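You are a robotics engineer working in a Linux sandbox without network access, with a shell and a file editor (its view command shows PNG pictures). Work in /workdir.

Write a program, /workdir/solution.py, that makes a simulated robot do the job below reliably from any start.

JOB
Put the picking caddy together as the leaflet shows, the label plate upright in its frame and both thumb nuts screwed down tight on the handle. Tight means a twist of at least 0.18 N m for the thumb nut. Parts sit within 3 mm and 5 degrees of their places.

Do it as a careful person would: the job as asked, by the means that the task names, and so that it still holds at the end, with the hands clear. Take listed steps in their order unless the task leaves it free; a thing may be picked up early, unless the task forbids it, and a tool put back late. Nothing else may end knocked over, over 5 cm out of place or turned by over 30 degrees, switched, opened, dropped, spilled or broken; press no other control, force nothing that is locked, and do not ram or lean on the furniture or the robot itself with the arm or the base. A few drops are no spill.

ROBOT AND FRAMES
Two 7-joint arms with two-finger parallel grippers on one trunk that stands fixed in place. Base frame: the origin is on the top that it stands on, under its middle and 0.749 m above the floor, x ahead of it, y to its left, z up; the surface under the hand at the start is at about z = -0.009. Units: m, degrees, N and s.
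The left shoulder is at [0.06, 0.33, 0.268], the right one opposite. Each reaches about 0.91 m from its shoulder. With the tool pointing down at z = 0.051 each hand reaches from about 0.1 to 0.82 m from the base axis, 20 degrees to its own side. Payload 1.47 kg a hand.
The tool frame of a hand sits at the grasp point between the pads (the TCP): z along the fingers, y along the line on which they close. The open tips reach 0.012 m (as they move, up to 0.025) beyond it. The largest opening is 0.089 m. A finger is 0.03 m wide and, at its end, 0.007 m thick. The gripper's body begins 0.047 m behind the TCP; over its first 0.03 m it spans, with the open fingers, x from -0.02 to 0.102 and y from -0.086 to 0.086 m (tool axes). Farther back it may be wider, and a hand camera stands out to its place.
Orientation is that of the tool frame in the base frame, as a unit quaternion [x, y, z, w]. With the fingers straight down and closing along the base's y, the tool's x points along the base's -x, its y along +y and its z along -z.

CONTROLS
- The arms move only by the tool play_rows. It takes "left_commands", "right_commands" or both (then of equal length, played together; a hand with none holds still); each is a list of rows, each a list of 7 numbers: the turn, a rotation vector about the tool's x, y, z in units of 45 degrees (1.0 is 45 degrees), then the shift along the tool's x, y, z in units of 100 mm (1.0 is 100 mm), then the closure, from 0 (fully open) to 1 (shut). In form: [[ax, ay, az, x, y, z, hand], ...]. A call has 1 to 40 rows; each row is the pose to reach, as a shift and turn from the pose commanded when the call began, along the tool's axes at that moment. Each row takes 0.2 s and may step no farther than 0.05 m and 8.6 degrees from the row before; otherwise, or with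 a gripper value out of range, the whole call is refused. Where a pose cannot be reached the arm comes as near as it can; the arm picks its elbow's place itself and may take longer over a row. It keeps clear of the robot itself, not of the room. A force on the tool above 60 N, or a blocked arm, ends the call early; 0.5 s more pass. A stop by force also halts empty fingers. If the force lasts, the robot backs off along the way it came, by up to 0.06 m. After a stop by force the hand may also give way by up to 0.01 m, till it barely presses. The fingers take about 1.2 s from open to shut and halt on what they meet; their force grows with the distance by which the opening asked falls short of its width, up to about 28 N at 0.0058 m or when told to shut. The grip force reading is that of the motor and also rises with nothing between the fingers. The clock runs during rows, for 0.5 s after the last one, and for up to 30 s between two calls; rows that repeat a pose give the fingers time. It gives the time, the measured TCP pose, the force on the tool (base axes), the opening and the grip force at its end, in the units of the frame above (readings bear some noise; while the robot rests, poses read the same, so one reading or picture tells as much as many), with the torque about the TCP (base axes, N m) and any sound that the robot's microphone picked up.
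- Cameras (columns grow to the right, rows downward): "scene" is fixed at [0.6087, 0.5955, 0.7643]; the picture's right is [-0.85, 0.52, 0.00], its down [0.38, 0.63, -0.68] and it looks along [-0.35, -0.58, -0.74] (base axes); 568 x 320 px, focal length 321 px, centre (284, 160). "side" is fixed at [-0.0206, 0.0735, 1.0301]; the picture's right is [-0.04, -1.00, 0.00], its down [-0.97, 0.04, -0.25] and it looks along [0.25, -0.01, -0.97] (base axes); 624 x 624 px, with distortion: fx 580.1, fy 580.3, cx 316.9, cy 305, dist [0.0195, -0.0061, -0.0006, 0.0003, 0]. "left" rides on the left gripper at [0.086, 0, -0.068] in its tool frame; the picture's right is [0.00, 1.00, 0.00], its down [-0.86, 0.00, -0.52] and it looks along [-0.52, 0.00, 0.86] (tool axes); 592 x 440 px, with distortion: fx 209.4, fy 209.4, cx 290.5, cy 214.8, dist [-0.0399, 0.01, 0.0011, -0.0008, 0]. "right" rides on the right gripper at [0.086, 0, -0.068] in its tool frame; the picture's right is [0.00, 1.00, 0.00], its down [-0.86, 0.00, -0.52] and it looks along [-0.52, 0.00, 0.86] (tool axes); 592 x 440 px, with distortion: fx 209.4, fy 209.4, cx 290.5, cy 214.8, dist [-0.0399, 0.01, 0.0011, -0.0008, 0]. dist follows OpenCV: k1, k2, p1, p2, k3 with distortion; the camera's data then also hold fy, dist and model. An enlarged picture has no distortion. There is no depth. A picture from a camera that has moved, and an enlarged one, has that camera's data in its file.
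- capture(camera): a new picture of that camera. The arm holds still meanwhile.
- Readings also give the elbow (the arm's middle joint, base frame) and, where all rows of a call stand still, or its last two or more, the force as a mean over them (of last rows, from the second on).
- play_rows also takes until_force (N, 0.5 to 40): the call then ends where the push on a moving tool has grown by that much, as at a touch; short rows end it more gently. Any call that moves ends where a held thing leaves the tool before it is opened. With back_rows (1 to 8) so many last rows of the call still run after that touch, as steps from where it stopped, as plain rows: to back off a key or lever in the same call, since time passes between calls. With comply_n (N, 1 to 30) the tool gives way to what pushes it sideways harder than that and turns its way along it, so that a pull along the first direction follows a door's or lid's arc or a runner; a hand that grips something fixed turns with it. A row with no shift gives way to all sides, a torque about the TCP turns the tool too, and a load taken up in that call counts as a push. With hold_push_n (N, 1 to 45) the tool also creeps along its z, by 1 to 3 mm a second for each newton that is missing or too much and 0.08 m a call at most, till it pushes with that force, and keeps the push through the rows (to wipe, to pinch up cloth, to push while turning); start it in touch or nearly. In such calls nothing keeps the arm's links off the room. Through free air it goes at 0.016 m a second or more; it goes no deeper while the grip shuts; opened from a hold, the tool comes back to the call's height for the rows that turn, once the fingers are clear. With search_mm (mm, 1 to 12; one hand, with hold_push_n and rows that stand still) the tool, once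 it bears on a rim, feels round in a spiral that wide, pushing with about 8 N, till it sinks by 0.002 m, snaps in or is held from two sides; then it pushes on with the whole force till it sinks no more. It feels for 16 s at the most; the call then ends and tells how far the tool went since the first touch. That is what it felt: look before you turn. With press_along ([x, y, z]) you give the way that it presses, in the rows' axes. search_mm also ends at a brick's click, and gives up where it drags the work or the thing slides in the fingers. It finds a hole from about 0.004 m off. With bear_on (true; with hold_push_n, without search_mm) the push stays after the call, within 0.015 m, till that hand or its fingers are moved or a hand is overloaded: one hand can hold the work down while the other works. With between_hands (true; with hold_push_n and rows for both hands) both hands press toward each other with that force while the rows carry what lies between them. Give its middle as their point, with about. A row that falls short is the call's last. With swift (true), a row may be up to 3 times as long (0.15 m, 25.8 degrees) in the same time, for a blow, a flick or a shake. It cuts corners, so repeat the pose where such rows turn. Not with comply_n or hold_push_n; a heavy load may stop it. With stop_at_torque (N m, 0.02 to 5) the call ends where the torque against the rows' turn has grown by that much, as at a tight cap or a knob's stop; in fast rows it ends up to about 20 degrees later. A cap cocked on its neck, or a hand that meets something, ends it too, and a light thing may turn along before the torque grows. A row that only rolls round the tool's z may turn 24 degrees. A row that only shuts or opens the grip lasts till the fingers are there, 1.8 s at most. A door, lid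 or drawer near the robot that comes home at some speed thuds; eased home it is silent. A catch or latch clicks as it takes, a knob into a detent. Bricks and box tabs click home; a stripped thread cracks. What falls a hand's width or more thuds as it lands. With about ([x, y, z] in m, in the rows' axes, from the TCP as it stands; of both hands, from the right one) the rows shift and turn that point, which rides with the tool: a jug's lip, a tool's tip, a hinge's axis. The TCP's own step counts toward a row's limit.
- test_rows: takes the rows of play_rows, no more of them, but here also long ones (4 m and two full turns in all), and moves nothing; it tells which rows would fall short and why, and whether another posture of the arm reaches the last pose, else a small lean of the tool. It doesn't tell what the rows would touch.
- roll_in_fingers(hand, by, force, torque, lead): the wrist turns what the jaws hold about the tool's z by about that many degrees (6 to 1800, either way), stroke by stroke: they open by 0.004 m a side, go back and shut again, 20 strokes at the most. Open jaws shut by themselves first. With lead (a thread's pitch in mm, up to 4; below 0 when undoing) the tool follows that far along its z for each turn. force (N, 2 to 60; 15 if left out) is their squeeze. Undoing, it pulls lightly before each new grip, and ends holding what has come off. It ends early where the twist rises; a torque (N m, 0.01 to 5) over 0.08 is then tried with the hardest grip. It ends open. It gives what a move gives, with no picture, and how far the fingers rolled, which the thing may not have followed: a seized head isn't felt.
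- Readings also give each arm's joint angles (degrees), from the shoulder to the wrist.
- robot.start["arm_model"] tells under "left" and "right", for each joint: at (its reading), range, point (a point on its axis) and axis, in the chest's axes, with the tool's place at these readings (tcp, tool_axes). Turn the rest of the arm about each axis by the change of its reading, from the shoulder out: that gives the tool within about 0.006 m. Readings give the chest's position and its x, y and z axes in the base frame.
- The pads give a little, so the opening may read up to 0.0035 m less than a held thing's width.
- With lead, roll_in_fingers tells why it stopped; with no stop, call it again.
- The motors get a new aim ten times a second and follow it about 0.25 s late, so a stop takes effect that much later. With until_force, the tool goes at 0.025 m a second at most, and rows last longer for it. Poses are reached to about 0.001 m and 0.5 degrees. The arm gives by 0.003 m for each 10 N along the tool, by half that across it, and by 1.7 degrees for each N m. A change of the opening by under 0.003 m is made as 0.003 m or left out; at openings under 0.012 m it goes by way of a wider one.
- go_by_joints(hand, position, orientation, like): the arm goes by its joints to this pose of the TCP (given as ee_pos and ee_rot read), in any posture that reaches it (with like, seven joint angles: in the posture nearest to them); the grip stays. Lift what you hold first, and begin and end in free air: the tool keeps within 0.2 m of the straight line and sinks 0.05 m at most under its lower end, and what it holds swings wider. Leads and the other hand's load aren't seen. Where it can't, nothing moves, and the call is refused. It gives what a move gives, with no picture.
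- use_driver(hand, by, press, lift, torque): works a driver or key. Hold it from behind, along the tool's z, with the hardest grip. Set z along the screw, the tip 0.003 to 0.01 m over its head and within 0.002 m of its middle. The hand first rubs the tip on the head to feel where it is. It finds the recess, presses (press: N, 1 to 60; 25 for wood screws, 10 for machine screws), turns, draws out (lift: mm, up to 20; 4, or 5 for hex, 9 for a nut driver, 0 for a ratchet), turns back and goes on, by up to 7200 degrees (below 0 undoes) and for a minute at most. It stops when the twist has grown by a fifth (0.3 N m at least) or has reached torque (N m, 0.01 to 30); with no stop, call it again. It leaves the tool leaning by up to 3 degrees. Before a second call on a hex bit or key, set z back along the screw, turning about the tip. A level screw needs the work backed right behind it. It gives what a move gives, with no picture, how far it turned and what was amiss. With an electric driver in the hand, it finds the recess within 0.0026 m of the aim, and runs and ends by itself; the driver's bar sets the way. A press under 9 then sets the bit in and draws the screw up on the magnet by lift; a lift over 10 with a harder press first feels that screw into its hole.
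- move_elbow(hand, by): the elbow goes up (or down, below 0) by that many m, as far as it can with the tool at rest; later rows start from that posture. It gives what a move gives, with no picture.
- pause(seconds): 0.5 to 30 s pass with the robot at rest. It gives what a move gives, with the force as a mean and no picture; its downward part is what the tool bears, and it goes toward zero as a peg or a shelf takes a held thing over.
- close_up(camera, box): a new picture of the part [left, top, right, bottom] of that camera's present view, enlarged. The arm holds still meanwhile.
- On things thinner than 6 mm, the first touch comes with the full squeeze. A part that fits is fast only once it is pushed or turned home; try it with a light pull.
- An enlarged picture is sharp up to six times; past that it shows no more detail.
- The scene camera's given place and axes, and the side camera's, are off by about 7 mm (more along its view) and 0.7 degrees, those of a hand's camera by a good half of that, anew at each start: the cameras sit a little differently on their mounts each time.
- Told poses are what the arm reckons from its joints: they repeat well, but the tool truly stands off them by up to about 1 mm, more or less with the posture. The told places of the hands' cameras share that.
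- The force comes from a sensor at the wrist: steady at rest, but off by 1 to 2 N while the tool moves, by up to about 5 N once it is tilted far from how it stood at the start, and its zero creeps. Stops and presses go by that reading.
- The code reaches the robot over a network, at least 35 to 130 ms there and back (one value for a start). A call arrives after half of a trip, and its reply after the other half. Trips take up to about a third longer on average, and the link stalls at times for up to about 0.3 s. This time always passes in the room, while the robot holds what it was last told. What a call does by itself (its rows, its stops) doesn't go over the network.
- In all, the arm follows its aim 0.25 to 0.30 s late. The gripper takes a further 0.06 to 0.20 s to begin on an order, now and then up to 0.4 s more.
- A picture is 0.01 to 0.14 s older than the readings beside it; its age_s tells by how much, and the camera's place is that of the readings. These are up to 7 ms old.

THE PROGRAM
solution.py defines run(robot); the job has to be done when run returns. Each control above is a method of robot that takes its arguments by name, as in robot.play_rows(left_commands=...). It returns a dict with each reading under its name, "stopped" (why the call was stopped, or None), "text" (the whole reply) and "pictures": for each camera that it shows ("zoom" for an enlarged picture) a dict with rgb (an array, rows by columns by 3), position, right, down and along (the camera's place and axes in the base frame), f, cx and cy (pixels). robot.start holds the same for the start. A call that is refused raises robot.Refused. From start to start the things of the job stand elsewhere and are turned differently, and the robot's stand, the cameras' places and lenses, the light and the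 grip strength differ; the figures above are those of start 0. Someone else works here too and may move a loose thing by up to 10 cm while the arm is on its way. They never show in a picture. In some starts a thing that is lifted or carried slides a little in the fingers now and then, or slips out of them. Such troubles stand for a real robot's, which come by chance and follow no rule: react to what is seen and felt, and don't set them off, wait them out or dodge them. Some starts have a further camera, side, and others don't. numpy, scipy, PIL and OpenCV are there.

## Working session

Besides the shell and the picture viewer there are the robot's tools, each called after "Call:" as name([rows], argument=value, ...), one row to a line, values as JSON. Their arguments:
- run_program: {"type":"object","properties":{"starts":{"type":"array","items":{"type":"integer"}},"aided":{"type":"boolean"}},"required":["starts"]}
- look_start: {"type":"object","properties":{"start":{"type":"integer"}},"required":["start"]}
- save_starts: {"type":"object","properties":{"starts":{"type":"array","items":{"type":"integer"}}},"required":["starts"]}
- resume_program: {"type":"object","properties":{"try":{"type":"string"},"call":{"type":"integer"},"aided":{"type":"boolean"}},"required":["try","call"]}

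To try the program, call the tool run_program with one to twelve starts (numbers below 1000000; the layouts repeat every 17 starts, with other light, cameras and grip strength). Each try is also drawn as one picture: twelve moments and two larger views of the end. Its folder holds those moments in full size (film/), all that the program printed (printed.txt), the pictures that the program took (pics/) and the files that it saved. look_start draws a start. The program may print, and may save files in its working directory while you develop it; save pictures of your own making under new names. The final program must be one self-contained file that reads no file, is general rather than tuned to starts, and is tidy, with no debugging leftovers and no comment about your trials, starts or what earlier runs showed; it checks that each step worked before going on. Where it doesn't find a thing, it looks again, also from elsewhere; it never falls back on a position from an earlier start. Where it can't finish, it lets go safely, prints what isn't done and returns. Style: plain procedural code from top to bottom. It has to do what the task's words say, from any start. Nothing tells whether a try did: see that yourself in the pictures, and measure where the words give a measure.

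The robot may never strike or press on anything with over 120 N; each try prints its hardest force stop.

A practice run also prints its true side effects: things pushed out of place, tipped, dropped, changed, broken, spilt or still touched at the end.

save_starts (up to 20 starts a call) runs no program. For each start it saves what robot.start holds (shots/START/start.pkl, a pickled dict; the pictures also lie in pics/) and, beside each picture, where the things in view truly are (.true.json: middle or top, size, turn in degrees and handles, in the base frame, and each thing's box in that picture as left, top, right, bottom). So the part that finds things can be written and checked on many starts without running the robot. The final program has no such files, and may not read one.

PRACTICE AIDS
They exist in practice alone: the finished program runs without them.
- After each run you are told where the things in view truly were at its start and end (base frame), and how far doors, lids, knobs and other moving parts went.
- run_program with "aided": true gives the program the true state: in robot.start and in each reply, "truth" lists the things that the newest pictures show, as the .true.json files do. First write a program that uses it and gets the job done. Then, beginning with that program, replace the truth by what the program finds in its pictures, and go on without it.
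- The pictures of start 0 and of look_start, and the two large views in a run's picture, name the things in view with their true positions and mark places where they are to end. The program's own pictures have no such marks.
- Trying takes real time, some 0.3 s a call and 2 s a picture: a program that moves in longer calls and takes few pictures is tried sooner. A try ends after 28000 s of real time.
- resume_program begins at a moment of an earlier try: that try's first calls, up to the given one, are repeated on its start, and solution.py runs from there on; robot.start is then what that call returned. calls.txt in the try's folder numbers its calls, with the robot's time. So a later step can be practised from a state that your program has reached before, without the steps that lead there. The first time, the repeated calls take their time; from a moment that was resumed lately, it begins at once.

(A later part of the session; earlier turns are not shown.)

```bash
cd /workdir && python3 tb.py 024 260
```

```text
== 024_start3 done 0 calls 111
  part: 67@Rseat0 DROPsv=(0.32,0.15,0.02)t91/0.64 [108] No hand can get at the partition. FAILED
   [111] Not done: partition, divider, divider, divider, divider, label, handle, nut, nut
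== 024_start4 done 9 calls 1068
  divi: 142@Lseat0 DROPsv=(0.45,-0.09,-0.00)t90/0.67 185@Lhand13p 209@Rseat0 DONE
  divi: 278@Lseat0 DROPsv=(0.24,0.20,0.02)t27/0.59 324@Rhand26p 348@Lhand11 373@Rseat3 DONE
  labe: 419@Lseat4 DROPsv=(0.28,0.36,-0.00)t90/0.57 468@Lhand23p 490@Rhand13 516@Lseat2 H?0.22/0.83f DONE
  hand: 554@Lseat6 DROPsv=(0.04,-0.17,0.02)t0/0.55 630@Rseat7 H?0.24/0.91 DONE
  nut: 666@Rseat0 DROPsv=(0.40,-0.20,0.00)t0/0.63 710@Rseat0 741@Rseat0 765@Rseat0 DONE
  nut: 790@Lseat1 DROPsv=(0.13,0.12,0.00)t1/0.62 835@Lseat0 nut?0.06/0.0 <it is not where it was>sv=(0.10,0.21,0.00)t1/0.61 909@Ltable8 SLIPsv=(0.47,0.24,0.00)t179/0.70 951@Ltable21 974@Rtable13 nut?0.52/0.38 994@Rseat0 1024@Rseat0 1047@Rseat1 DONE
== 024_start5 done 8 calls 1924
  divi: 144@Lseat0 DROPsv=(0.38,0.33,0.03)t7/0.78 187@Lseat0 DONE
  divi: 217@Lseat0 DROPsv=(0.54,0.24,0.00)t90/0.69 261@NUDGE <the arm fell short> <the arm fell short>s*8=(0.11,0.30,0.00)t91/0.53 482@NUDGEsv=(0.11,0.30,0.00)t91/0.50 639@NUDGEsv=(0.11,0.30,0.00)t90/0.52 810@NUDGEsv=(0.11,0.36,0.00)t93/0.55 966@NUDGEsv=(0.11,0.
  labe: 1242@Lseat4 DROPsv=(0.22,0.32,0.02)t90/0.57 1296@Lhand14p <it is caught on something> 1313@Lhand15p 1336@Rseat1f 1370@Rseat1 1400@Rseat2 <the fingers did not get it> 1415@Rseat5 <the fingers did not get it> 1433@Lseat6 <the fingers did not get it> 1448@L
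  nut: 1535@Rtable10 DROPsv=(0.15,-0.25,0.00)t2/0.53 1615@Rtable9 1639@Lseat0 1670@Lseat0 1693@Lseat1 DONE
  nut: 1716@Rseat0 DROPsssv=(0.50,-0.01,0.00)t178/0.59 1784@Rtable30 1805@Rtable20 1827@Rtable13 1848@Rseat0f 1879@Rseat0 1903@Rseat1 DONE
== 024_start6 done 0 calls 426
  part: 68@Rseat0 DROPsvsv=(0.36,-0.31,0.04)t90/0.69 137@Rhand14p 165@Lseat3f H?0.19/0.82f <it does not go in> 210@Rhand14 H?0.21/0.87 <it is not where it was> 219@Rhand14 H?0.18/0.84 <it is not where it was> 228@Rhand14 H?0.17/0.89 <it is not where it was> 237@
   [426] Not done: partition, divider, divider, divider, divider, label, handle, nut, nut
== 024_start7 done 9 calls 942
  part: 67@Rseat0 DROPsv=(0.40,-0.06,0.00)t90/0.68 112@Rhand13p 141@Lseat0 DONE
  divi: 183@Lseat0 DROPsv=(0.41,0.35,0.04)t21/0.75 226@Lseat1f DONE
  divi: 259@Lseat0 DROPsv=(0.35,0.35,0.02)t90/0.73 302@Lhand14p 325@Rseat0 DONE
  divi: 363@Lseat0 DROPsv=(0.37,0.41,0.02)t90/0.69 407@Lhand13p 429@Rseat0 DONE
  divi: 468@Lseat1 DROPsv=(0.44,0.46,-0.00)t90/0.72 512@Lhand17p 534@Rseat5 DONE
  labe: 574@Lseat3 DROPsv=(0.28,0.50,-0.00)t90/0.62 618@Lhand23p 640@Rhand13 666@Lseat3f DONE
== 024_start11 done 7 calls 1147
  part: 70@Rseat0 DROPsv=(0.37,-0.30,0.03)t0/0.64 115@Rseat1 DONE
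  divi: 154@Rseat0 DROPsv=(0.36,0.18,0.03)t1/0.62 197@Rseat0 DONE
  divi: 264@Lseat0 DROPsv=(0.48,0.04,-0.00)t90/0.67 310@Rhand17p SLIPsv=(0.52,0.30,-0.00)t90/0.67 356@Lhand12p 380@Rseat0 DONE
  divi: 418@Lseat0 DROPsv=(0.26,0.06,0.02)t52/0.69 [458] No hand can get at the divider. FAILED
  labe: 464@Rseat1 DROPsv=(0.31,0.24,-0.00)t90/0.56 518@Rhand13p 541@Lseat1 DONE
  hand: 577@Rseat6 DROPsv=(0.19,-0.31,0.01)t95/0.66 638@Rhand15 666@Lseat0 DONE
  nut: 709@Rseat0 nut?0.02/0.24 <it is not where it was>sv=(0.46,-0.19,0.00)t1/0.64 747@Rseat0 DROPsv=(0.28,-0.12,0.09)t1/0.59 792@Rseat0 818@Lseat0 DONE
  nut: 839@Ltable6 DROPs*13=(0.24,-0.12,0.01)t91/0.40 [1144] No hand can get at the nut. FAILED
== 024_start12 done 9 calls 1048
  part: 68@Rseat0 DROPsv=(0.35,-0.54,0.01)t91/0.62 113@NUDGEsv=(0.32,-0.62,0.01)t91/0.63 149@Rhand12p <the fingers did not get it> 165@Rhand15p <the fingers did not get it> 183@Rhand16p SLIPsv=(0.32,-0.62,0.00)t90/0.60 228@Rhand22p 256@Lseat1 DONE
  divi: 335@Rseat1 DROPsv=(0.28,-0.03,0.03)t6/0.70 380@Rseat1f DONE
  divi: 414@Rseat0 DROPsv=(0.32,0.02,0.03)t1/0.63 459@Lseat1 DONE
  divi: 492@Lseat0 DROPsv=(0.42,0.04,-0.00)t90/0.70 538@Rhand12p 561@Lseat1 DONE
  labe: 595@Lseat4 DROPsv=(0.22,-0.09,0.02)t1/0.70 648@Lseat5 DONE
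  hand: 684@Rseat0 DROPsv=(0.29,-0.45,0.02)t0/0.67 731@Rseat0 DONE
  nut: 770@Rseat0 nut?0.04/0.32 <it is not where it was>sv=(0.39,-0.68,0.00)t1/0.72 808@Rseat0 DROPsv=(0.35,-0.52,0.00)t0/0.68 852@Rseat0f 883@Rseat0 906@Rseat0 DONE
  nut: 927@Rseat0 DROPsv=(0.27,-0.02,0.00)t1/0.66 972@Rseat1f 1002@Rseat0 1028@Lseat0 DONE
== 024_start13 done 9 calls 1115
  part: 69@Rseat0 DROPsv=(0.47,-0.17,-0.00)t90/0.61 114@Rhand13p 143@Lseat0 DONE
  divi: 184@Lseat0 DROPsv=(0.43,0.11,-0.01)t90/0.61 230@Rhand18p SLIPsv=(0.43,0.11,-0.01)t90/0.69 272@Rhand18p 296@Lseat4 DONE
  divi: 331@Lseat0 DROPsv=(0.38,0.32,0.03)t49/0.71 375@Lhand27 399@Rhand10p 425@Lseat0 DONE
  divi: 458@Lseat0 DROPsv=(0.33,0.28,0.01)t88/0.63 502@Lhand10p 525@Rseat1 H?0.59/0.37 DONE
  labe: 595@Lseat4 DROPsv=(0.27,0.28,-0.01)t89/0.51 641@Rhand15p 665@Lseat1 DONE
  hand: 702@Rseat0 DROPsv=(0.39,-0.24,0.01)t72/0.65 748@Rseat8 H?0.25/0.92f DONE
  nut: 816@Rtable9 DROPsv=(0.20,-0.27,-0.00)t1/0.59 868@Lseat4f 901@Lseat0 929@Rseat0 DONE
  nut: 952@Lseat1 DROPsv=(0.46,-0.02,-0.00)t180/0.57 1001@Rtable21 1021@Rtable12 1041@Rseat0f 1072@Rseat0 1095@Rseat0 DONE
== 024_start14 done 7 calls 1279
  divi: 106@Rseat0 DROPsv=(0.41,0.16,-0.00)t90/0.63 152@Lhand13p SLIPsv=(0.41,0.15,-0.00)t90/0.62 196@Rhand14p 220@Lseat0 DONE
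  divi: 254@Lseat0 DROPsv=(0.42,0.08,-0.00)t90/0.74 297@Lhand17p 320@Rseat4 DONE
  divi: 357@Lseat0 DROPsv=(0.30,0.31,0.02)t90/0.64 401@Lhand13p 425@Rseat1 DONE
  divi: 464@Lseat0 DROPsv=(0.25,0.01,0.00)t91/0.54 [504] No hand can get at the divider. FAILED
  labe: 508@Lseat3 DROPsv=(0.17,0.24,-0.00)t90/0.62 632@NUDGEsv=(0.16,0.15,-0.00)t89/0.60 670@Lhand14p SLIPsv=(0.16,0.17,-0.00)t90/0.65 719@Rhand15p SLIPsv=(0.27,0.20,0.01)t99/0.69 765@Rhand16p 790@Lseat1f DONE
  hand: 830@Rseat0 DROPsv=(0.35,-0.43,0.01)t95/0.66 879@Rseat9f DONE
  nut: 919@Rseat0 DROPs <the arm fell short> <the arm fell short>s <the arm fell short> <the arm fell short>s <the arm fell short> <the arm fell short>s <the arm fell short> <the arm fell short>s <the arm fell short> <the arm fell short>s <the arm fell short> <t
  nut: 1196@Rseat0 <the arm fell short> 1202@Rseat0 1235@Lseat0 1258@Lseat0 DONE
== 024_start15 done 9 calls 1001
  part: 66@Rseat0 DROPsv=(0.32,-0.11,0.01)t91/0.69 114@Lhand12p 142@Rseat1 DONE
  divi: 215@Lseat0 DROPsv=(0.40,0.21,-0.00)t90/0.54 261@Rhand22p 286@Lhand10 312@Rseat0 DONE
  divi: 350@Lseat0 DROPsv=(0.36,0.36,-0.01)t90/0.50 393@Lhand16p <it is caught on something> 410@Lhand21p 433@Rseat1 DONE
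  divi: 469@Lseat2 SLIPsv=(0.28,0.53,0.03)t0/0.51 511@Lseat2 DONE
  labe: 543@Lseat4 DROPsv=(0.23,0.41,-0.01)t91/0.49 590@Lhand20p 613@Rseat5f DONE
  hand: 653@Rseat1 DROPsv=(0.19,0.11,0.09)t3/0.64 722@Lseat0 DONE
  nut: 759@Lseat0 nut?0.11/0.11 <it is not where it was>sv=(0.31,-0.04,0.00)t1/0.55 797@Lseat0 DROPsv=(0.31,-0.04,0.00)t1/0.56 840@Lseat0 875@Rseat0 898@Rseat0 DONE
```

```bash
cd /workdir && cat build.sh && wc -l src/* && sh build.sh && cat src/90_run.py
```

```text
cd /workdir; cat src/*.py > prog.py; cat prog.py $1 rec.py > solution.py; grep -v '# DEBUG' prog.py | cat -s | python3 -c "
import sys,re
s=sys.stdin.read(); s=re.sub(r'\n\n(?=def |class |# ----)','\n\n\n',s); s=re.sub(r'(?m)^(# ----.*(?:\n#.*)*)\n\n\n',r'\1\n\n',s); s=re.sub(r'(?m)^(    .*[^,\n])\n\n(?=[A-Z]+ = )',r'\1\n\n\n',s); sys.stdout.write(s)" > final.py
printf '\ndef note(*a): pass\n' >> prog.py; python3 -m py_compile solution.py final.py; python3 names.py solution.py; python3 names.py final.py
   68 src/10_base.py
  190 src/20_shapes.py
  200 src/25_vision.py
   87 src/27_find.py
  112 src/28_fallen.py
  113 src/30_motion.py
  369 src/40_plan.py
  180 src/50_look.py
  266 src/90_run.py
 1585 total


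# ---------------------------------------------------------------- taking and setting

def spy(job, hand, thing, what):  # DEBUG
    if not job.robot.start.get("truth"): return  # DEBUG
    reply = job.robot.close_up(camera=hand, box=[150, 150, 430, 360] if thing.kind in ("divider", "label") else [230, 200, 350, 290] if thing.kind == "nut" else [70, 30, 510, 360])  # DEBUG
    names = {'partition': 'long partition', 'divider': 'short divider', 'label': 'label plate', 'handle': 'carry handle', 'nut': 'thumb nut'}  # DEBUG
    mid = placed(thing.pose, [0, 0, {'partition': 0.0335, 'label': 0.025, 'nut': 0.008}.get(thing.kind, 0.032)])  # DEBUG
    for t in sorted([t for t in reply.get("truth") or [] if t["name"] == names[thing.kind]], key=lambda t: np.linalg.norm(t["centre"] - mid))[:1]:  # DEBUG
        print("  spy", what, (tool(job, hand)[:3, :3].T @ (t["centre"] - mid) * 1e3).round(1), "tilt", t["tilt"], "in tub", (placed(inv(job.tub.pose), t["centre"]) * 1e3).round(1))  # DEBUG


def let_go(job, hand, grasp):
    """Open the fingers and draw them back."""
    if job.held and job.held.hand == hand:
        job.held.hand = job.held = None
    grip(job, hand, grasp.opening)
    follow(job, hand, [job.aim[hand] @ shift(z=-grasp.bite - 20 * MM)], 0.015)


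def take(job, thing, hand, grasp):
    """Take a thing from where it rests, or from the other hand."""
    travel(job, hand, poised(thing, grasp))
    lean = 0 if np.abs(thing.pose[2, :3]).max() > 0.9999 else 3
    freedom = leeway(3, 3, 1 + lean / 2, lean, lean, 20 if thing.kind == "nut" else 3)
    pivot = inv(thing.pose) @ shift(*(thing.pose @ grasp.anchor)[:3, 3])
    if not best_fit(job, thing, look_twice(job, hand, thing), freedom, pivot):
        thing.lost = not thing.hand
        raise Setback("it is not where it was")
    target = thing.pose @ grasp.pose
    stop = play(job, hand, subdivide(job.aim[hand], [poised(thing, grasp, 10 * MM), target, target], 0.035), until_force=6)
    if not stop:
        grip(job, hand, 0)
    error = inv(tool(job, hand)) @ target
    print("  gripped", job.reading[hand + "_width"], job.reading[hand + "_force"], (error[:3, 3] * 1e3).round(1))  # DEBUG
    if abs(job.reading[hand + "_width"] - grasp.width) > min(0.4 * grasp.width, 4 * MM):
        thing.missed.append(grasp)
        let_go(job, hand, grasp)
        raise Setback("the fingers did not get it")
    giver = (thing.hand, thing.grasp) if thing.hand else None
    job.held, thing.hand = thing, hand
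    thing.grasp = altered(grasp, pose=grasp.pose @ inv(shift(error[0, 3], 0, error[2, 3]) @ turn(y=twist(error)[1])))
    if giver:
        let_go(job, *giver)


def lift(job, thing):
    """Lift a thing off gently, and let go if it is caught on something."""
    hand, start, thing.rested = thing.hand, job.aim[thing.hand], thing.pose
    if play(job, hand, [raised(start, 10 * MM)], until_force=15):
        thing.missed.append(thing.grasp)
        play(job, hand, subdivide(job.aim[hand], [start], 0.01), until_force=30)
        let_go(job, hand, thing.grasp)
        raise Setback("it is caught on something")


def push(job, thing):
    """Push a thing that no hand can take into the open, with shut fingers. Tells whether there was a way to."""
    plan = plan_push(job, thing)
    if plan is None:
        return False
    hand, start, end = plan
    travel(job, hand, behind(start))
    play(job, hand, subdivide(job.aim[hand], [raised(start, 5 * MM), raised(start, -3 * MM)], 1.5 * MM), until_force=3)
    print("  touch", ((tool(job, hand) - start)[:3, 3] * 1e3).round(1), job.reading[hand + "_force"])  # DEBUG
    step, low = end @ inv(start), raised(job.aim[hand], 1 * MM)
    play(job, hand, subdivide(job.aim[hand], [low, step @ low], 4 * MM), until_force=15)
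    print("  pushed", ((tool(job, hand) - end)[:3, 3] * 1e3).round(1), job.reading[hand + "_force"])  # DEBUG
    thing.pose, thing.lost = shift(*(job.aim[hand] - low)[:2, 3]) @ thing.pose, True
    follow(job, hand, [behind(job.aim[hand])], 0.01)
    return True


def check_hold(job, thing, views, freedom, tries=8):
    """See how a thing sits in the fingers now. Tells whether the views show that."""
    seen = best_fit(job, thing, views, freedom, thing.grasp.anchor @ shift(z=8 * MM), tries)
    thing.grasp = altered(thing.grasp, pose=inv(thing.pose) @ tool(job, thing.hand))
    return seen


def hold_out(job, thing, goal, second):
    """Hold a thing out to the other hand, which comes up to look at it."""
    other = OTHER[thing.hand]
    travel(job, thing.hand, goal @ thing.grasp.pose)
    take_turn(job, other, second.opening)
    travel(job, other, poised(thing, second, 60 * MM))
    thing.measured = check_hold(job, thing, look_twice(job, other, thing), leeway(10, 1, 10, 1, 18, 1), 60)


def lower(job, thing, goal, entry, force):
    """Lower a held thing till it bears, gently at its guides and at the end. Gives its height over the goal."""
    target, rows = goal @ thing.grasp.pose, [job.aim[thing.hand]]
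    for height, stride in ((entry + 10 * MM, 5), (entry - 5 * MM, 1.5), (10 * MM, 5), (-4 * MM, 1.5)):
        if height < rows[-1][2, 3] - target[2, 3]:
            rows += subdivide(rows[-1], [raised(target, height)], stride * MM)
    play(job, thing.hand, rows[1:], until_force=force)
    print("  down", ((inv(goal) @ thing.pose)[:3, 3] * 1e3).round(1), job.reading[thing.hand + "_force"], job.reading[thing.hand + "_ft_torque"])  # DEBUG
    return thing.pose[2, 3] - goal[2, 3]


def set_down(job, thing, goal):
    hand = thing.hand
    travel(job, hand, raised(goal @ thing.grasp.pose, 25 * MM))
    lower(job, thing, goal, 0, 4)
    let_go(job, hand, thing.grasp)
    thing.pose, thing.measured = goal, True


def put_aside(job, thing):
    """Lay a held thing down just as it is held: on a free place or, failing that, right where it is."""
    points = placed(thing.pose, thing.shape.edges[:, :3])
    below = raised(thing.pose, job.table - points[:, 2].min())
    place = free_places(job, thing, obstacles(job, thing))[0][1]
    goal = shift(*place[:2, 3] - points[:, :2].mean(0)) @ below
    if way_to(job, thing.hand, raised(goal @ thing.grasp.pose, 25 * MM)):
        set_down(job, thing, goal)
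    else:
        lower(job, thing, below, 0, 4)
        let_go(job, thing.hand, thing.grasp)
    thing.lost = True


def feel_in(job, thing, goal):
    """Feel round for the way in. Gives the thing's height over the goal."""
    hand = thing.hand
    play(job, hand, [job.aim[hand]] * 10, hold_push_n=8, search_mm=4, press_along=(-job.aim[hand][2, :3]).tolist())
    print("  feel", ((inv(goal) @ thing.pose)[:3, 3] * 1e3).round(1), job.reading[hand + "_force"])  # DEBUG
    return thing.pose[2, 3] - goal[2, 3]


def insert(job, thing, seat):
    """Bring a held thing over its seat, take a close look, and lower it in."""
    hand, shape = thing.hand, thing.shape
    hover = raised(job.tub.pose @ seat @ thing.grasp.pose, shape.entry + 25 * MM)
    freedom = {"handle": leeway(0, 0, 12, 2, 3, 0.5), "nut": leeway(0, 1, 9)}.get(thing.kind, leeway(0, 1, 0))
    travel(job, hand, hover)
    for _ in range(2):
        best_fit(job, job.tub, look_at(job, hand, job.tub), leeway(2, 2, 0, 0, 0, 0.5), tries=4)
        check_hold(job, thing, look_at(job, hand, thing), freedom)
        spy(job, hand, thing, "hover")  # DEBUG
        goal = job.tub.pose @ seat
        if lower(job, thing, goal, shape.entry, 7) < shape.slack or feel_in(job, thing, goal) < shape.slack:
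            return
        spy(job, hand, thing, "stuck")  # DEBUG
        follow(job, hand, [raised(job.aim[hand], hover[2, 3] - job.aim[hand][2, 3])], 0.005)
    thing.measured = False
    raise Setback("it does not go in")


def screw_down(job, nut):
    """Turn a nut that is held on its stud till it stops. It counts as tight once a fresh grip gets it no farther."""
    hand, rolled = nut.hand, 0
    for _ in range(5):
        job.reading = job.robot.roll_in_fingers(hand=hand, by=1080, force=20, torque=0.29, lead=1.0)
        job.aim[hand] = tool(job, hand)
        rolled += job.reading["fingers rolled"]
        print("  roll", [l for l in job.reading["text"].split("\n") if not l.startswith(("left", "right", "chest", "clock"))])  # DEBUG
        if job.reading["stopped"]:
            break
    nut.tight = "torque asked for" in (job.reading["stopped"] or "") and rolled < 30


# ---------------------------------------------------------------- the job

def offset(job, thing, seat):
    """How far a thing is from its seat, sideways and in height."""
    x, y, z = np.abs(placed(inv(job.tub.pose @ seat), thing.pose[:3, 3]))
    return max(x, y), z


def is_seated(job, thing, seat):
    aside, height = offset(job, thing, seat)
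    if thing.hand or thing.lost or height > 2.8 * MM:
        return False
    if thing.kind == "nut":
        return thing.tight and aside < 6 * MM
    return aside < 3.5 * MM and min(apart(thing.pose, pose)[1] for pose in turned(thing, job.tub.pose @ seat)) < 4


def carry_out(job, thing, seat, plan):
    """Take a thing and, as planned, hold it out, set it down, put it in its seat or screw it down there."""
    hand, resting = plan.hand, not thing.hand
    aside, height = offset(job, thing, seat)
    on_stud = thing.kind == "nut" and aside < 6 * MM and height < thing.shape.slack
    if hand != thing.hand:
        take(job, thing, hand, plan.grasp)
    if resting and not on_stud:
        lift(job, thing)
    park(job, OTHER[hand])
    if not on_stud:
        raise_elbow(job, hand)
    if plan.purpose == "hand":
        hold_out(job, thing, plan.goal, plan.second)
    elif plan.purpose == "table":
        set_down(job, thing, plan.goal)
    else:
        seat = inv(job.tub.pose) @ plan.goal
        if on_stud:
            screw_down(job, thing)
        else:
            insert(job, thing, seat)
        let_go(job, hand, thing.grasp)
        thing.pose = job.tub.pose @ seat
        freedom = {"nut": leeway(2, 2, 8, 0, 0, 22), "handle": leeway(2, 2, 6, 0, 1, 1)}.get(thing.kind, leeway(1, 2, 5, 0, 0, 2))
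        if not best_fit(job, thing, look_twice(job, hand, thing), freedom, tries=16):
            thing.lost = True
            raise Setback("it is not in its place")
        spy(job, hand, thing, "in")  # DEBUG


def install(job, thing, seat):
    """Get a thing into its seat, whatever befalls it on the way. Tells whether it is there."""
    for _ in range(20):
        try:
            if thing.lost and not search(job, thing):
                print(f"The {thing.kind} is nowhere to be seen.")
                return False
            if is_seated(job, thing, seat):
                print("DONE", thing.kind)  # DEBUG
                thing.pose, thing.seated = job.tub.pose @ seat, True
                return True
            plan = plan_carry(job, thing, seat)
            if plan:
                carry_out(job, thing, seat, plan)
            elif thing.hand:
                put_aside(job, thing)
            elif not push(job, thing):
                print(f"No hand can get at the {thing.kind}.")
                return False
        except (Setback, job.robot.Refused) as setback:
            print(f"Setback with the {thing.kind}: {setback}")
    return False


def wind_up(job):
    """Put down what is still held, and take the hands away."""
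    for hand in sorted(HANDS, key=lambda hand: bool(load_of(job, hand))):
        try:
            if load_of(job, hand):
                put_aside(job, job.held)
            park(job, hand)
        except (Setback, job.robot.Refused) as setback:
            print(f"The {hand} hand is not parked: {setback}")


def run(robot):
    job = SimpleNamespace(
        robot=robot, reading=robot.start, aim={}, opening=dict.fromkeys(HANDS, WIDEST), held=None,
        parked=set(), trail={hand: [] for hand in HANDS}, lens={}, correction=dict.fromkeys(HANDS, np.eye(4)),
        things=[], tub=None, fixtures=list(STAND), table=-5 * MM)
    np.set_printoptions(suppress=True, linewidth=200, legacy="1.25")  # DEBUG
    steps = list(SEATS)
    try:
        raise_hands(job)
        take_stock(job)
        for kind, seat in SEATS:
            loose = [thing for thing in job.things if thing.kind == kind and not thing.seated]
            if not install(job, min(loose, key=lambda thing: (thing.lost, thing.pose[1, 3])), seat):
                break
            steps.pop(0)
    except (Setback, robot.Refused) as setback:
        print(f"Cannot begin: {setback}")
    finally:
        wind_up(job)
        print("Not done: " + ", ".join(kind for kind, _ in steps) if steps else "The caddy is put together.")
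```

```bash
cd /workdir && cat src/10_base.py src/20_shapes.py src/30_motion.py
```

```text
"""Put the picking caddy together: partition, dividers, label, handle, thumb nuts."""
from itertools import islice, product
from types import SimpleNamespace

import cv2
import numpy as np
from scipy.optimize import least_squares
from scipy.spatial.transform import Rotation

MM = 0.001
HANDS = ("left", "right")
OTHER = {"left": "right", "right": "left"}
SIDE = {"left": 1, "right": -1}
SHOULDER = {"left": np.array([0.06, 0.33]), "right": np.array([0.06, -0.33])}
WIDEST = 0.0888


class Setback(Exception):
    """A step did not come out as it should."""


def altered(record, **changes):
    return SimpleNamespace(**{**vars(record), **changes})


# ---------------------------------------------------------------- poses (4 x 4 matrices)

def shift(x=0.0, y=0.0, z=0.0):
    pose = np.eye(4)
    pose[:3, 3] = x, y, z
    return pose


def turn(x=0.0, y=0.0, z=0.0):
    """The pose for a rotation vector in degrees."""
    pose = np.eye(4)
    pose[:3, :3] = Rotation.from_rotvec([x, y, z], degrees=True).as_matrix()
    return pose


def twist(pose):
    """The rotation vector of a pose, in degrees."""
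    return Rotation.from_matrix(pose[:3, :3]).as_rotvec(degrees=True)


def inv(pose):
    return np.linalg.inv(pose)


def placed(pose, points):
    return np.asarray(points) @ pose[:3, :3].T + pose[:3, 3]


def heading(pose):
    return np.degrees(np.arctan2(pose[1, 0], pose[0, 0]))


def apart(a, b):
    """Distance and angle between two poses."""
    return np.linalg.norm(a[:3, 3] - b[:3, 3]), np.linalg.norm(twist(inv(a) @ b))


def unit(vectors):
    return vectors / (np.linalg.norm(vectors, axis=-1, keepdims=True) + 1e-12)


DOWN = turn(y=180)
MOUNT = shift(0.087, 0, -0.068) @ turn(y=-31) @ turn(z=90)


# ---------------------------------------------------------------- shapes (entered in mm)
# An edge sample is a row of: point, direction, the normals of its two faces, and a radius
# (for the outline of a round bar about that line). A box is a pose and three half sizes.

X, Y, Z = np.eye(3)


def line(a, b, face=Z, other_face=None, gap=4.0, radius=0.0):
    a, b = np.array(a, float), np.array(b, float)
    count = max(3, round(np.linalg.norm(b - a) / gap))
    faces = np.r_[face, face if other_face is None else other_face]
    return np.array([np.r_[(a + (b - a) * k / (count + 1)) * MM, unit(b - a), faces, radius * MM]
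                     for k in range(1, count + 1)])


def ring(x, y, z, radius, count=16, lobes=0.0, face=Z):
    """A level circle on a face. With lobes it is a knob's rim, which also shows from the side."""
    angle = np.arange(count) * 2 * np.pi / count + np.array([[0], [1e-3]])
    reach = radius + lobes * np.cos(8 * angle)
    here, ahead = np.stack([x + reach * np.cos(angle), y + reach * np.sin(angle), z + 0 * angle], -1)
    along, faces = unit(ahead - here), np.tile(face, (count, 1))
    return np.c_[here * MM, along, faces, unit(faces + 1.5 * lobes * np.cross(along, Z)), np.zeros(count)]


def bar(a, b, radius, gap=6.0):
    return np.vstack([line(a, b, Z, -Z, gap, side * radius) for side in (-1, 1)])


def slab(corners, thickness, face, gap=4.0):
    """The edges of a flat piece, whose corners run anticlockwise round the normal of its face."""
    corners, half, edges = np.array(corners, float), face * thickness / 2, []
    rims = unit(np.cross(corners - np.roll(corners, 1, 0), face))
    for k, (a, b) in enumerate(zip(np.roll(corners, 1, 0), corners)):
        edges += [line(a + half, b + half, face, rims[k], gap), line(a - half, b - half, -face, rims[k], gap),
                  line(a - half, a + half, rims[k - 1], rims[k], gap)]
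    return np.vstack(edges)


def box(x0, x1, y0, y1, z0, z1):
    low, high = np.array([x0, y0, z0]) * MM, np.array([x1, y1, z1]) * MM
    return shift(*(low + high) / 2), np.abs(high - low) / 2


def moved(pose, boxes):
    return [(pose @ centre, half) for centre, half in boxes]


def tub_edges():
    edges = []
    for s in (-1, 1):
        edges += [line((s * 79.9, -118, 69.1), (s * 79.9, 118, 69.1), -s * X, gap=8),
                  line((s * 77.1, -118, 69.2), (s * 77.1, 118, 69.2), s * X, gap=8),
                  line((-73, s * 124.9, 69.1), (73, s * 124.9, 69.1), -s * Y, gap=8),
                  line((-12, s * 99.3, 71.5), (12, s * 99.3, 71.5)), ring(0, s * 110, 89.8, 2.0, 12)]
        for e in (-1, 1):
            edges += [line((e * 11.8, s * 99, 71.5), (e * 11.8, s * 120, 71.5)),
                      line((e * 14, s * 122.2, 69.2), (e * 73, s * 122.2, 69.2), s * Y, gap=8)]
    return np.vstack(edges)


def handle_edges():
    corners = [(-123.8, -12.85, 3), (123.8, -12.85, 3), (123.8, 12.85, 3), (-123.8, 12.85, 3)]
    edges = [slab(corners, 6, Z, 10), bar((-36, 0, 56), (36, 0, 56), 8)]
    for s in (-1, 1):
        edges += [ring(s * 110, 0, 6, 3.75), bar((s * 57, 0, 8), (s * 53.5, 0, 40), 7.5)]
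    return np.vstack(edges)


def nut_edges():
    return np.vstack([ring(0, 0, 14.5, 13.5, 48, 1), ring(0, 0, 15.7, 5.8, 28), ring(0, 0, 15.7, 3.2, 20),
                      ring(0, 0, 4, 13.5, 48, 1, -Z), ring(0, 0, 0, 7.7, 20, 0, -Z), ring(0, 0, 0, 4.3, 20, 0, -Z),
                      bar((0, 0, 4), (0, 0, 14), 14, 0.7), bar((0, 0, 0), (0, 0, 4), 7.7, 0.7)])


def leaflet_edges():
    corners = [(-210, -96, 3), (210, -96, 3), (210, 43, 264), (-210, 43, 264)]
    return np.vstack([line(corners[k - 1], corners[k], Z, -Z, 15) for k in range(4)])


def tip_reach(opening):
    """How far the finger tips stand beyond the TCP, in m."""
    return np.sqrt(0.055 ** 2 - (opening / 2 - 0.010) ** 2) - 0.030


def hand_boxes(opening):
    """The fingers and the body of a hand, and last its camera and the stalk of that."""
    y, tip, boxes = opening / 2 / MM, tip_reach(opening) / MM, []
    for s in (-1, 1):
        boxes += [box(-15, 15, s * y, s * (y + 6.5), tip - 45, tip),
                  box(-10, 10, s * y, s * (y + 13), tip - 45, tip - 12),
                  box(-14, 14, s * y, s * (y + 18), tip - 62, tip - 38),
                  box(-14, 14, s * (y + 5), s * (y + 31), tip - 75, tip - 48),
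                  box(-14, 14, s * (y + 20), s * (52 + 0.78 * y), tip - 88, tip - 58)]
    return boxes + [box(-22, 26, -52, 52, -80, -43), box(-57, 38, -52, 52, -175, -79),
                    box(-50, 50, -50, 50, -290, -175), box(72, 110, -14, 14, -97, -61), box(35, 85, -6, 6, -125, -88)]


def hold(anchor, width, gap, bite, cost=0.0):
    """A place for the fingers, which close along the anchor's y and reach the bite beyond it along its z."""
    return SimpleNamespace(anchor=anchor, width=width * MM, opening=(width + gap) * MM, bite=bite * MM, cost=cost)


def nut_holds():
    """From the top, best between the lobes; from below and the side; and aslant, so as to set it down a quarter turn on."""
    slants = [(0.3, 5.4, 38), (2.9, 2.8, 52), (8, 9.2, 90), (2.9, 13.2, 128), (0.3, 10.6, 142)]
    return ([hold(shift(z=16 * MM) @ turn(z=22.5 * k) @ DOWN, 27, 8, 12, 0 if k % 2 else 3) for k in range(8)]
            + [hold(turn(z=22.5 + 45 * k), 27, 8, 13, 6) for k in range(4)]
            + [hold(turn(z=22.5 + 45 * k) @ shift(x * MM, 0, z * MM) @ turn(y=slant) @ shift(z=-10 * MM), 27, 8, 10, 6)
               for k, (x, z, slant) in product(range(8), slants)])


def handle_holds():
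    """By the faces or the edges of the square bar, and by the slanted legs."""
    return ([hold(shift(z=56 * MM) @ turn(x=roll) @ DOWN @ shift(z=-8 * MM), 22 if roll else 16, 20, 22, abs(roll) / 6)
             for roll in (0, -35, 35)]
            + [hold(shift(s * 55 * MM, 0, 27 * MM) @ turn(y=-7 * s) @ turn(x=e * 90) @ turn(z=90) @ shift(z=-8 * MM), 16, 16, 16, 1)
               for s, e in product((-1, 1), (-1, 1))])


def make_shape(foot=0.0, period=180, blanks=(), **rest):
    """A thing looks the same after a turn by its period. It has its colour at the spots and another at the blanks.

    Level is the height at which it is sought, and foot that of its stand. Entry is the height over its
    seat at which it meets its guides, and slack the height under which it counts as entered."""
    return SimpleNamespace(foot=foot, period=period, blanks=blanks, **rest)


def plate_shape(length, thickness, height, colour, bite, entry, rib=0, barcode=False):
    x, y, middle, holds = length / 2, thickness / 2, shift(z=height / 2 * MM), []
    corners = [(3 - x, 0, 0), (x - 3, 0, 0), (x, 0, 3), (x, 0, height), (-x, 0, height), (-x, 0, 3)]
    marks = [line((e * 21.3, s * y, 8), (e * 21.3, s * y, 25), s * Y, gap=2) for s, e in product((-1, 1), (-1, 1)) if barcode]
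    spots = ([(k * x, 0, height - drop) for k in np.linspace(-0.84, 0.84, 7) for drop in (2, 5)]
             + [(s * (x - 4), 0, k * height) for s in (-1, 1) for k in (0.1, 0.4, 0.65)])
    for angle, side in product((0, 90, 180, 270), (0, -1, 1)):
        span, depth = (height, length) if angle % 180 else (length, height)
        spot = middle @ turn(y=angle) @ shift(side * min(span / 2 - 19, 42) * MM)
        width = thickness + 2 * rib * (side != 0 and span == length)
        holds.append(hold(spot @ shift(z=depth / 2 * MM) @ DOWN, width, 15, 14 if angle else bite, 3 * abs(side)))
        if depth < 78:
            face = spot @ turn(x=90 if angle < 180 else -90)
            holds += [hold(face, depth, 12, y + rib + 0.7, 2 + abs(side)), hold(face, depth, 12, 12, abs(side))]
    return make_shape(
        edges=np.vstack([slab(corners, thickness, -Y), *marks]), holds=holds, entry=entry * MM, slack=16 * MM,
        boxes=[box(-x, x, -y, y, 0, height)] + [box(s * 38, s * 46, -y - rib, y + rib, 0, height) for s in (-1, 1) if rib],
        level=height * MM, foot=5 * MM, colour=colour, spots=np.array(spots) * MM,
        blanks=line((-20, 0, 19), (20, 0, 19), Y, -Y) if barcode else [])


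SHAPES = {
    "tub": make_shape(
        edges=tub_edges(), level=70 * MM, colour="green",
        boxes=[box(-80, 80, -125, 125, 0, 2), box(-80, -77, -125, 125, 0, 69), box(77, 80, -125, 125, 0, 69),
               box(-80, 80, -125, -122, 0, 69), box(-80, 80, 122, 125, 0, 69), box(-87, -80, -35, 35, 30, 64),
               box(-12, 12, -122, -99, 0, 71), box(-12, 12, 99, 122, 0, 71), box(-3, 3, -113, -107, 71, 90),
               box(-3, 3, 107, 113, 71, 90), box(-97, -81, -90, 90, 0, 18), box(81, 97, -90, 90, 0, 18),
               box(-45, 45, -142, -126, 0, 18), box(-45, 45, 126, 142, 0, 18)]
        + [box(s * 73, s * 77, e * 38, e * 46, 0, 66) for s, e in product((-1, 1), (-1, 1))],
        spots=np.array(list(product([-77, 77], range(-110, 111, 44), [62]))
                       + list(product(range(-66, 67, 44), [-122, 122], [62]))) * MM),
    "leaflet": make_shape(
        edges=leaflet_edges(), level=3 * MM, period=360, colour="light",
        boxes=moved(shift(0, -0.096, 0) @ turn(x=62), [box(-210, 210, 0, 300, -4, 3)])
        + [box(-150, 150, -20, 96, 0, 140)],
        spots=np.array([(x, -96 + 139 * k, 3 + 261 * k) for x in range(-200, 201, 80) for k in (0.07, 0.5, 0.97)]) * MM),
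    "partition": plate_shape(196, 4, 67, "dark", 24, 67, rib=5),
    "divider": plate_shape(74, 3, 64, "light", 22, 67),
    "label": plate_shape(61, 3, 50, "yellow", 12, 35, barcode=True),
    "handle": make_shape(
        edges=handle_edges(), level=6 * MM, colour="orange", entry=18 * MM, slack=5 * MM, holds=handle_holds(),
        boxes=[box(-124, 124, -13, 13, 0, 6), box(-56, 56, -8, 8, 48, 64), box(-64, -48, -8, 8, 4, 50),
               box(48, 64, -8, 8, 4, 50)],
        spots=np.array(list(product((-119, -98, -80, 80, 98, 119), (-6, 6), [6])) + [(-25, 0, 56), (25, 0, 56)]) * MM),
    "nut": make_shape(
        edges=nut_edges(), level=15 * MM, period=45, colour="dark", entry=12 * MM, slack=9 * MM,
        holds=nut_holds(), boxes=[box(-13, 13, -13, 13, 0, 14)], blanks=ring(0, 0, 16, 4.5, 8),
        spots=np.vstack([ring(0, 0, 13.5, 10, 8), ring(0, 0, 5, 10, 8)])[:, :3]),
}

# The camera pole, and the arms' round columns with their flanges.
STAND = [box(-45, 45, -45, 45, 0, 70), box(-90, 77, -27, 27, 70, 108), box(-20, 20, -20, 20, 120, 900)] + [
    (shift(*SHOULDER[hand], height / 2) @ turn(z=yaw), np.array([radius, 0.4 * radius, height / 2]))
    for hand, yaw, (radius, height) in product(HANDS, (0, 45, 90, 135), [(0.046, 0.3), (0.057, 0.008)])]

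# Where the parts belong, in the tub's frame, in the leaflet's order.
SEATS = ([("partition", shift(z=4 * MM) @ turn(z=90))]
         + [("divider", shift(x * MM, y * MM, 4 * MM)) for y, x in product((-42, 42), (39.7, -39.7))]
         + [("label", shift(-82.8 * MM, 0, 34 * MM) @ turn(z=90)), ("handle", shift(z=72 * MM) @ turn(z=90))]
         + [("nut", shift(0, y * MM, 78 * MM)) for y in (-110, 110)])


# ---------------------------------------------------------------- moving the arms

def tool(job, hand):
    """The measured pose of a hand."""
    pose = shift(*job.reading[hand + "_ee_pos"])
    pose[:3, :3] = Rotation.from_quat(job.reading[hand + "_ee_rot"]).as_matrix()
    return pose


def as_rows(job, hand, poses):
    """Rows for a path, with turns that run on past half a circle."""
    rows, angles = [], np.zeros(3)
    for pose in poses:
        step = inv(job.aim[hand]) @ pose
        angles = min(twist(step), twist(step) - 360 * unit(twist(step)), key=lambda way: np.linalg.norm(way - angles))
        rows.append(np.r_[angles / 45, step[:3, 3] * 10, 1 - job.opening[hand] / WIDEST].tolist())
    return {hand + "_commands": rows}


def subdivide(start, path, stride):
    """Cut a path into rows that the robot takes."""
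    poses = []
    for end in path:
        distance, angle = apart(start, end)
        count = int(max(distance / stride, angle / 7.5)) + 1
        for part in np.arange(1, count + 1) / count:
            poses.append(shift(*(end - start)[:3, 3] * part) @ start @ turn(*twist(inv(start) @ end) * part))
        start = end
    return poses


def take_reading(job, reading):
    """Keep a reading, and track the thing that is held."""
    job.reading, thing = reading, job.held
    if thing:
        thing.pose = tool(job, thing.hand) @ inv(thing.grasp.pose)
        if reading[thing.hand + "_width"] < max(0.3 * thing.grasp.width, thing.grasp.width - 8 * MM):
            job.held, thing.hand, thing.lost = None, None, True
            raise Setback("it slipped out of the fingers")


def play(job, hand, poses, **options):
    """Play poses as rows and keep track of the commanded pose. Gives the reason for a stop, or None."""
    for first in range(0, len(poses), 38):
        rows = poses[first:first + 38]
        reading = job.reading = job.robot.play_rows(**as_rows(job, hand, rows), **options)
        error = inv(rows[-1]) @ tool(job, hand)
        distance, angle = apart(error, np.eye(4))
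        if reading["stopped"] and "as much as was asked" not in reading["stopped"] and "it sank" not in reading["stopped"] or not reading["stopped"] and (distance > 3 * MM or angle > 1): print("   play", (reading["stopped"] or "")[:190], round(distance * 1e3, 1), round(angle, 1), reading[hand + "_force"], reading[hand + "_width"], [l for l in reading["text"].split("\n") if "sound" in l or "heard" in l])  # DEBUG
        near = not reading["stopped"] and distance < 2 * MM and apart(job.aim[hand], rows[-1])[0] < 0.1
        job.aim[hand] = (rows[-1] @ shift(*error[:3, 3] * (0.4 if near else 1))
                         @ turn(*twist(error) * (0.3 if angle < 1 else 1)))
        take_reading(job, reading)
        if reading["stopped"] or distance > 10 * MM or angle > 4:
            return reading["stopped"] or "the arm fell short"
    return None


def follow(job, hand, path, stride=0.035, **options):
    """Go along a path that should be free."""
    job.trail[hand] += [job.aim[hand]] + path[:-1]
    stop = play(job, hand, subdivide(job.aim[hand], path, stride) + [path[-1]], **options)
    if stop:
        raise Setback(stop)


def grip(job, hand, opening):
    job.opening[hand] = opening
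    play(job, hand, [job.aim[hand]] * 4)


def raise_elbow(job, hand):
    """Bring the elbow back up where it has swung to the side, so that the arm stays over the things."""
    wrist = placed(job.aim[hand], [0, 0, -0.25])[:2] - SHOULDER[hand]
    elbow = job.reading[hand + "_elbow"][:2] - SHOULDER[hand]
    if abs(unit(wrist) @ [elbow[1], -elbow[0]]) > 0.08:
        reading = job.reading = job.robot.move_elbow(hand=hand, by=0.3)
        job.aim[hand] = tool(job, hand)
        take_reading(job, reading)


def to_polar(hand, pose):
    """Radius and bearing from the shoulder, height, spin against the bearing, and lean."""
    x, y = pose[:2, 3] - SHOULDER[hand]
    axis = np.cross([0, 0, -1], pose[:3, 2])
    lean = unit(axis) * np.degrees(np.arctan2(np.linalg.norm(axis), -pose[2, 2]))
    bearing = np.degrees(np.arctan2(y, x))
    spin = (heading(turn(*-lean) @ pose @ DOWN) - bearing) % 360
    return np.array([np.hypot(x, y), bearing, pose[2, 3], spin, lean[0], lean[1]])


def from_polar(hand, polar):
    radius, bearing, height, spin, *lean = polar
    x, y = SHOULDER[hand] + radius * turn(z=bearing)[:2, 0]
    return shift(x, y, height) @ turn(*lean) @ turn(z=spin + bearing) @ DOWN


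def arc(hand, start, end, via=()):
    """A path round the shoulder, by way of some points, on which the wrist stays within its range."""
    stops = np.linspace(to_polar(hand, start), to_polar(hand, end), len(via) + 2)
    for stop, point in zip(stops[1:], via):
        stop[:2] = to_polar(hand, shift(*point) @ DOWN)[:2]
    path = []
    for a, step in zip(stops, np.diff(stops, axis=0)):
        count = int(max(abs(step[1]) / 20, abs(step[1] + step[3]) / 50, np.hypot(*step[4:]) / 30)) + 1
        path += [from_polar(hand, a + step * k / count) for k in range(1, count + 1)]
    return path


def parked(hand):
    return from_polar(hand, [0.38, 70 * SIDE[hand], 0.32, 180, 0, 0])
```

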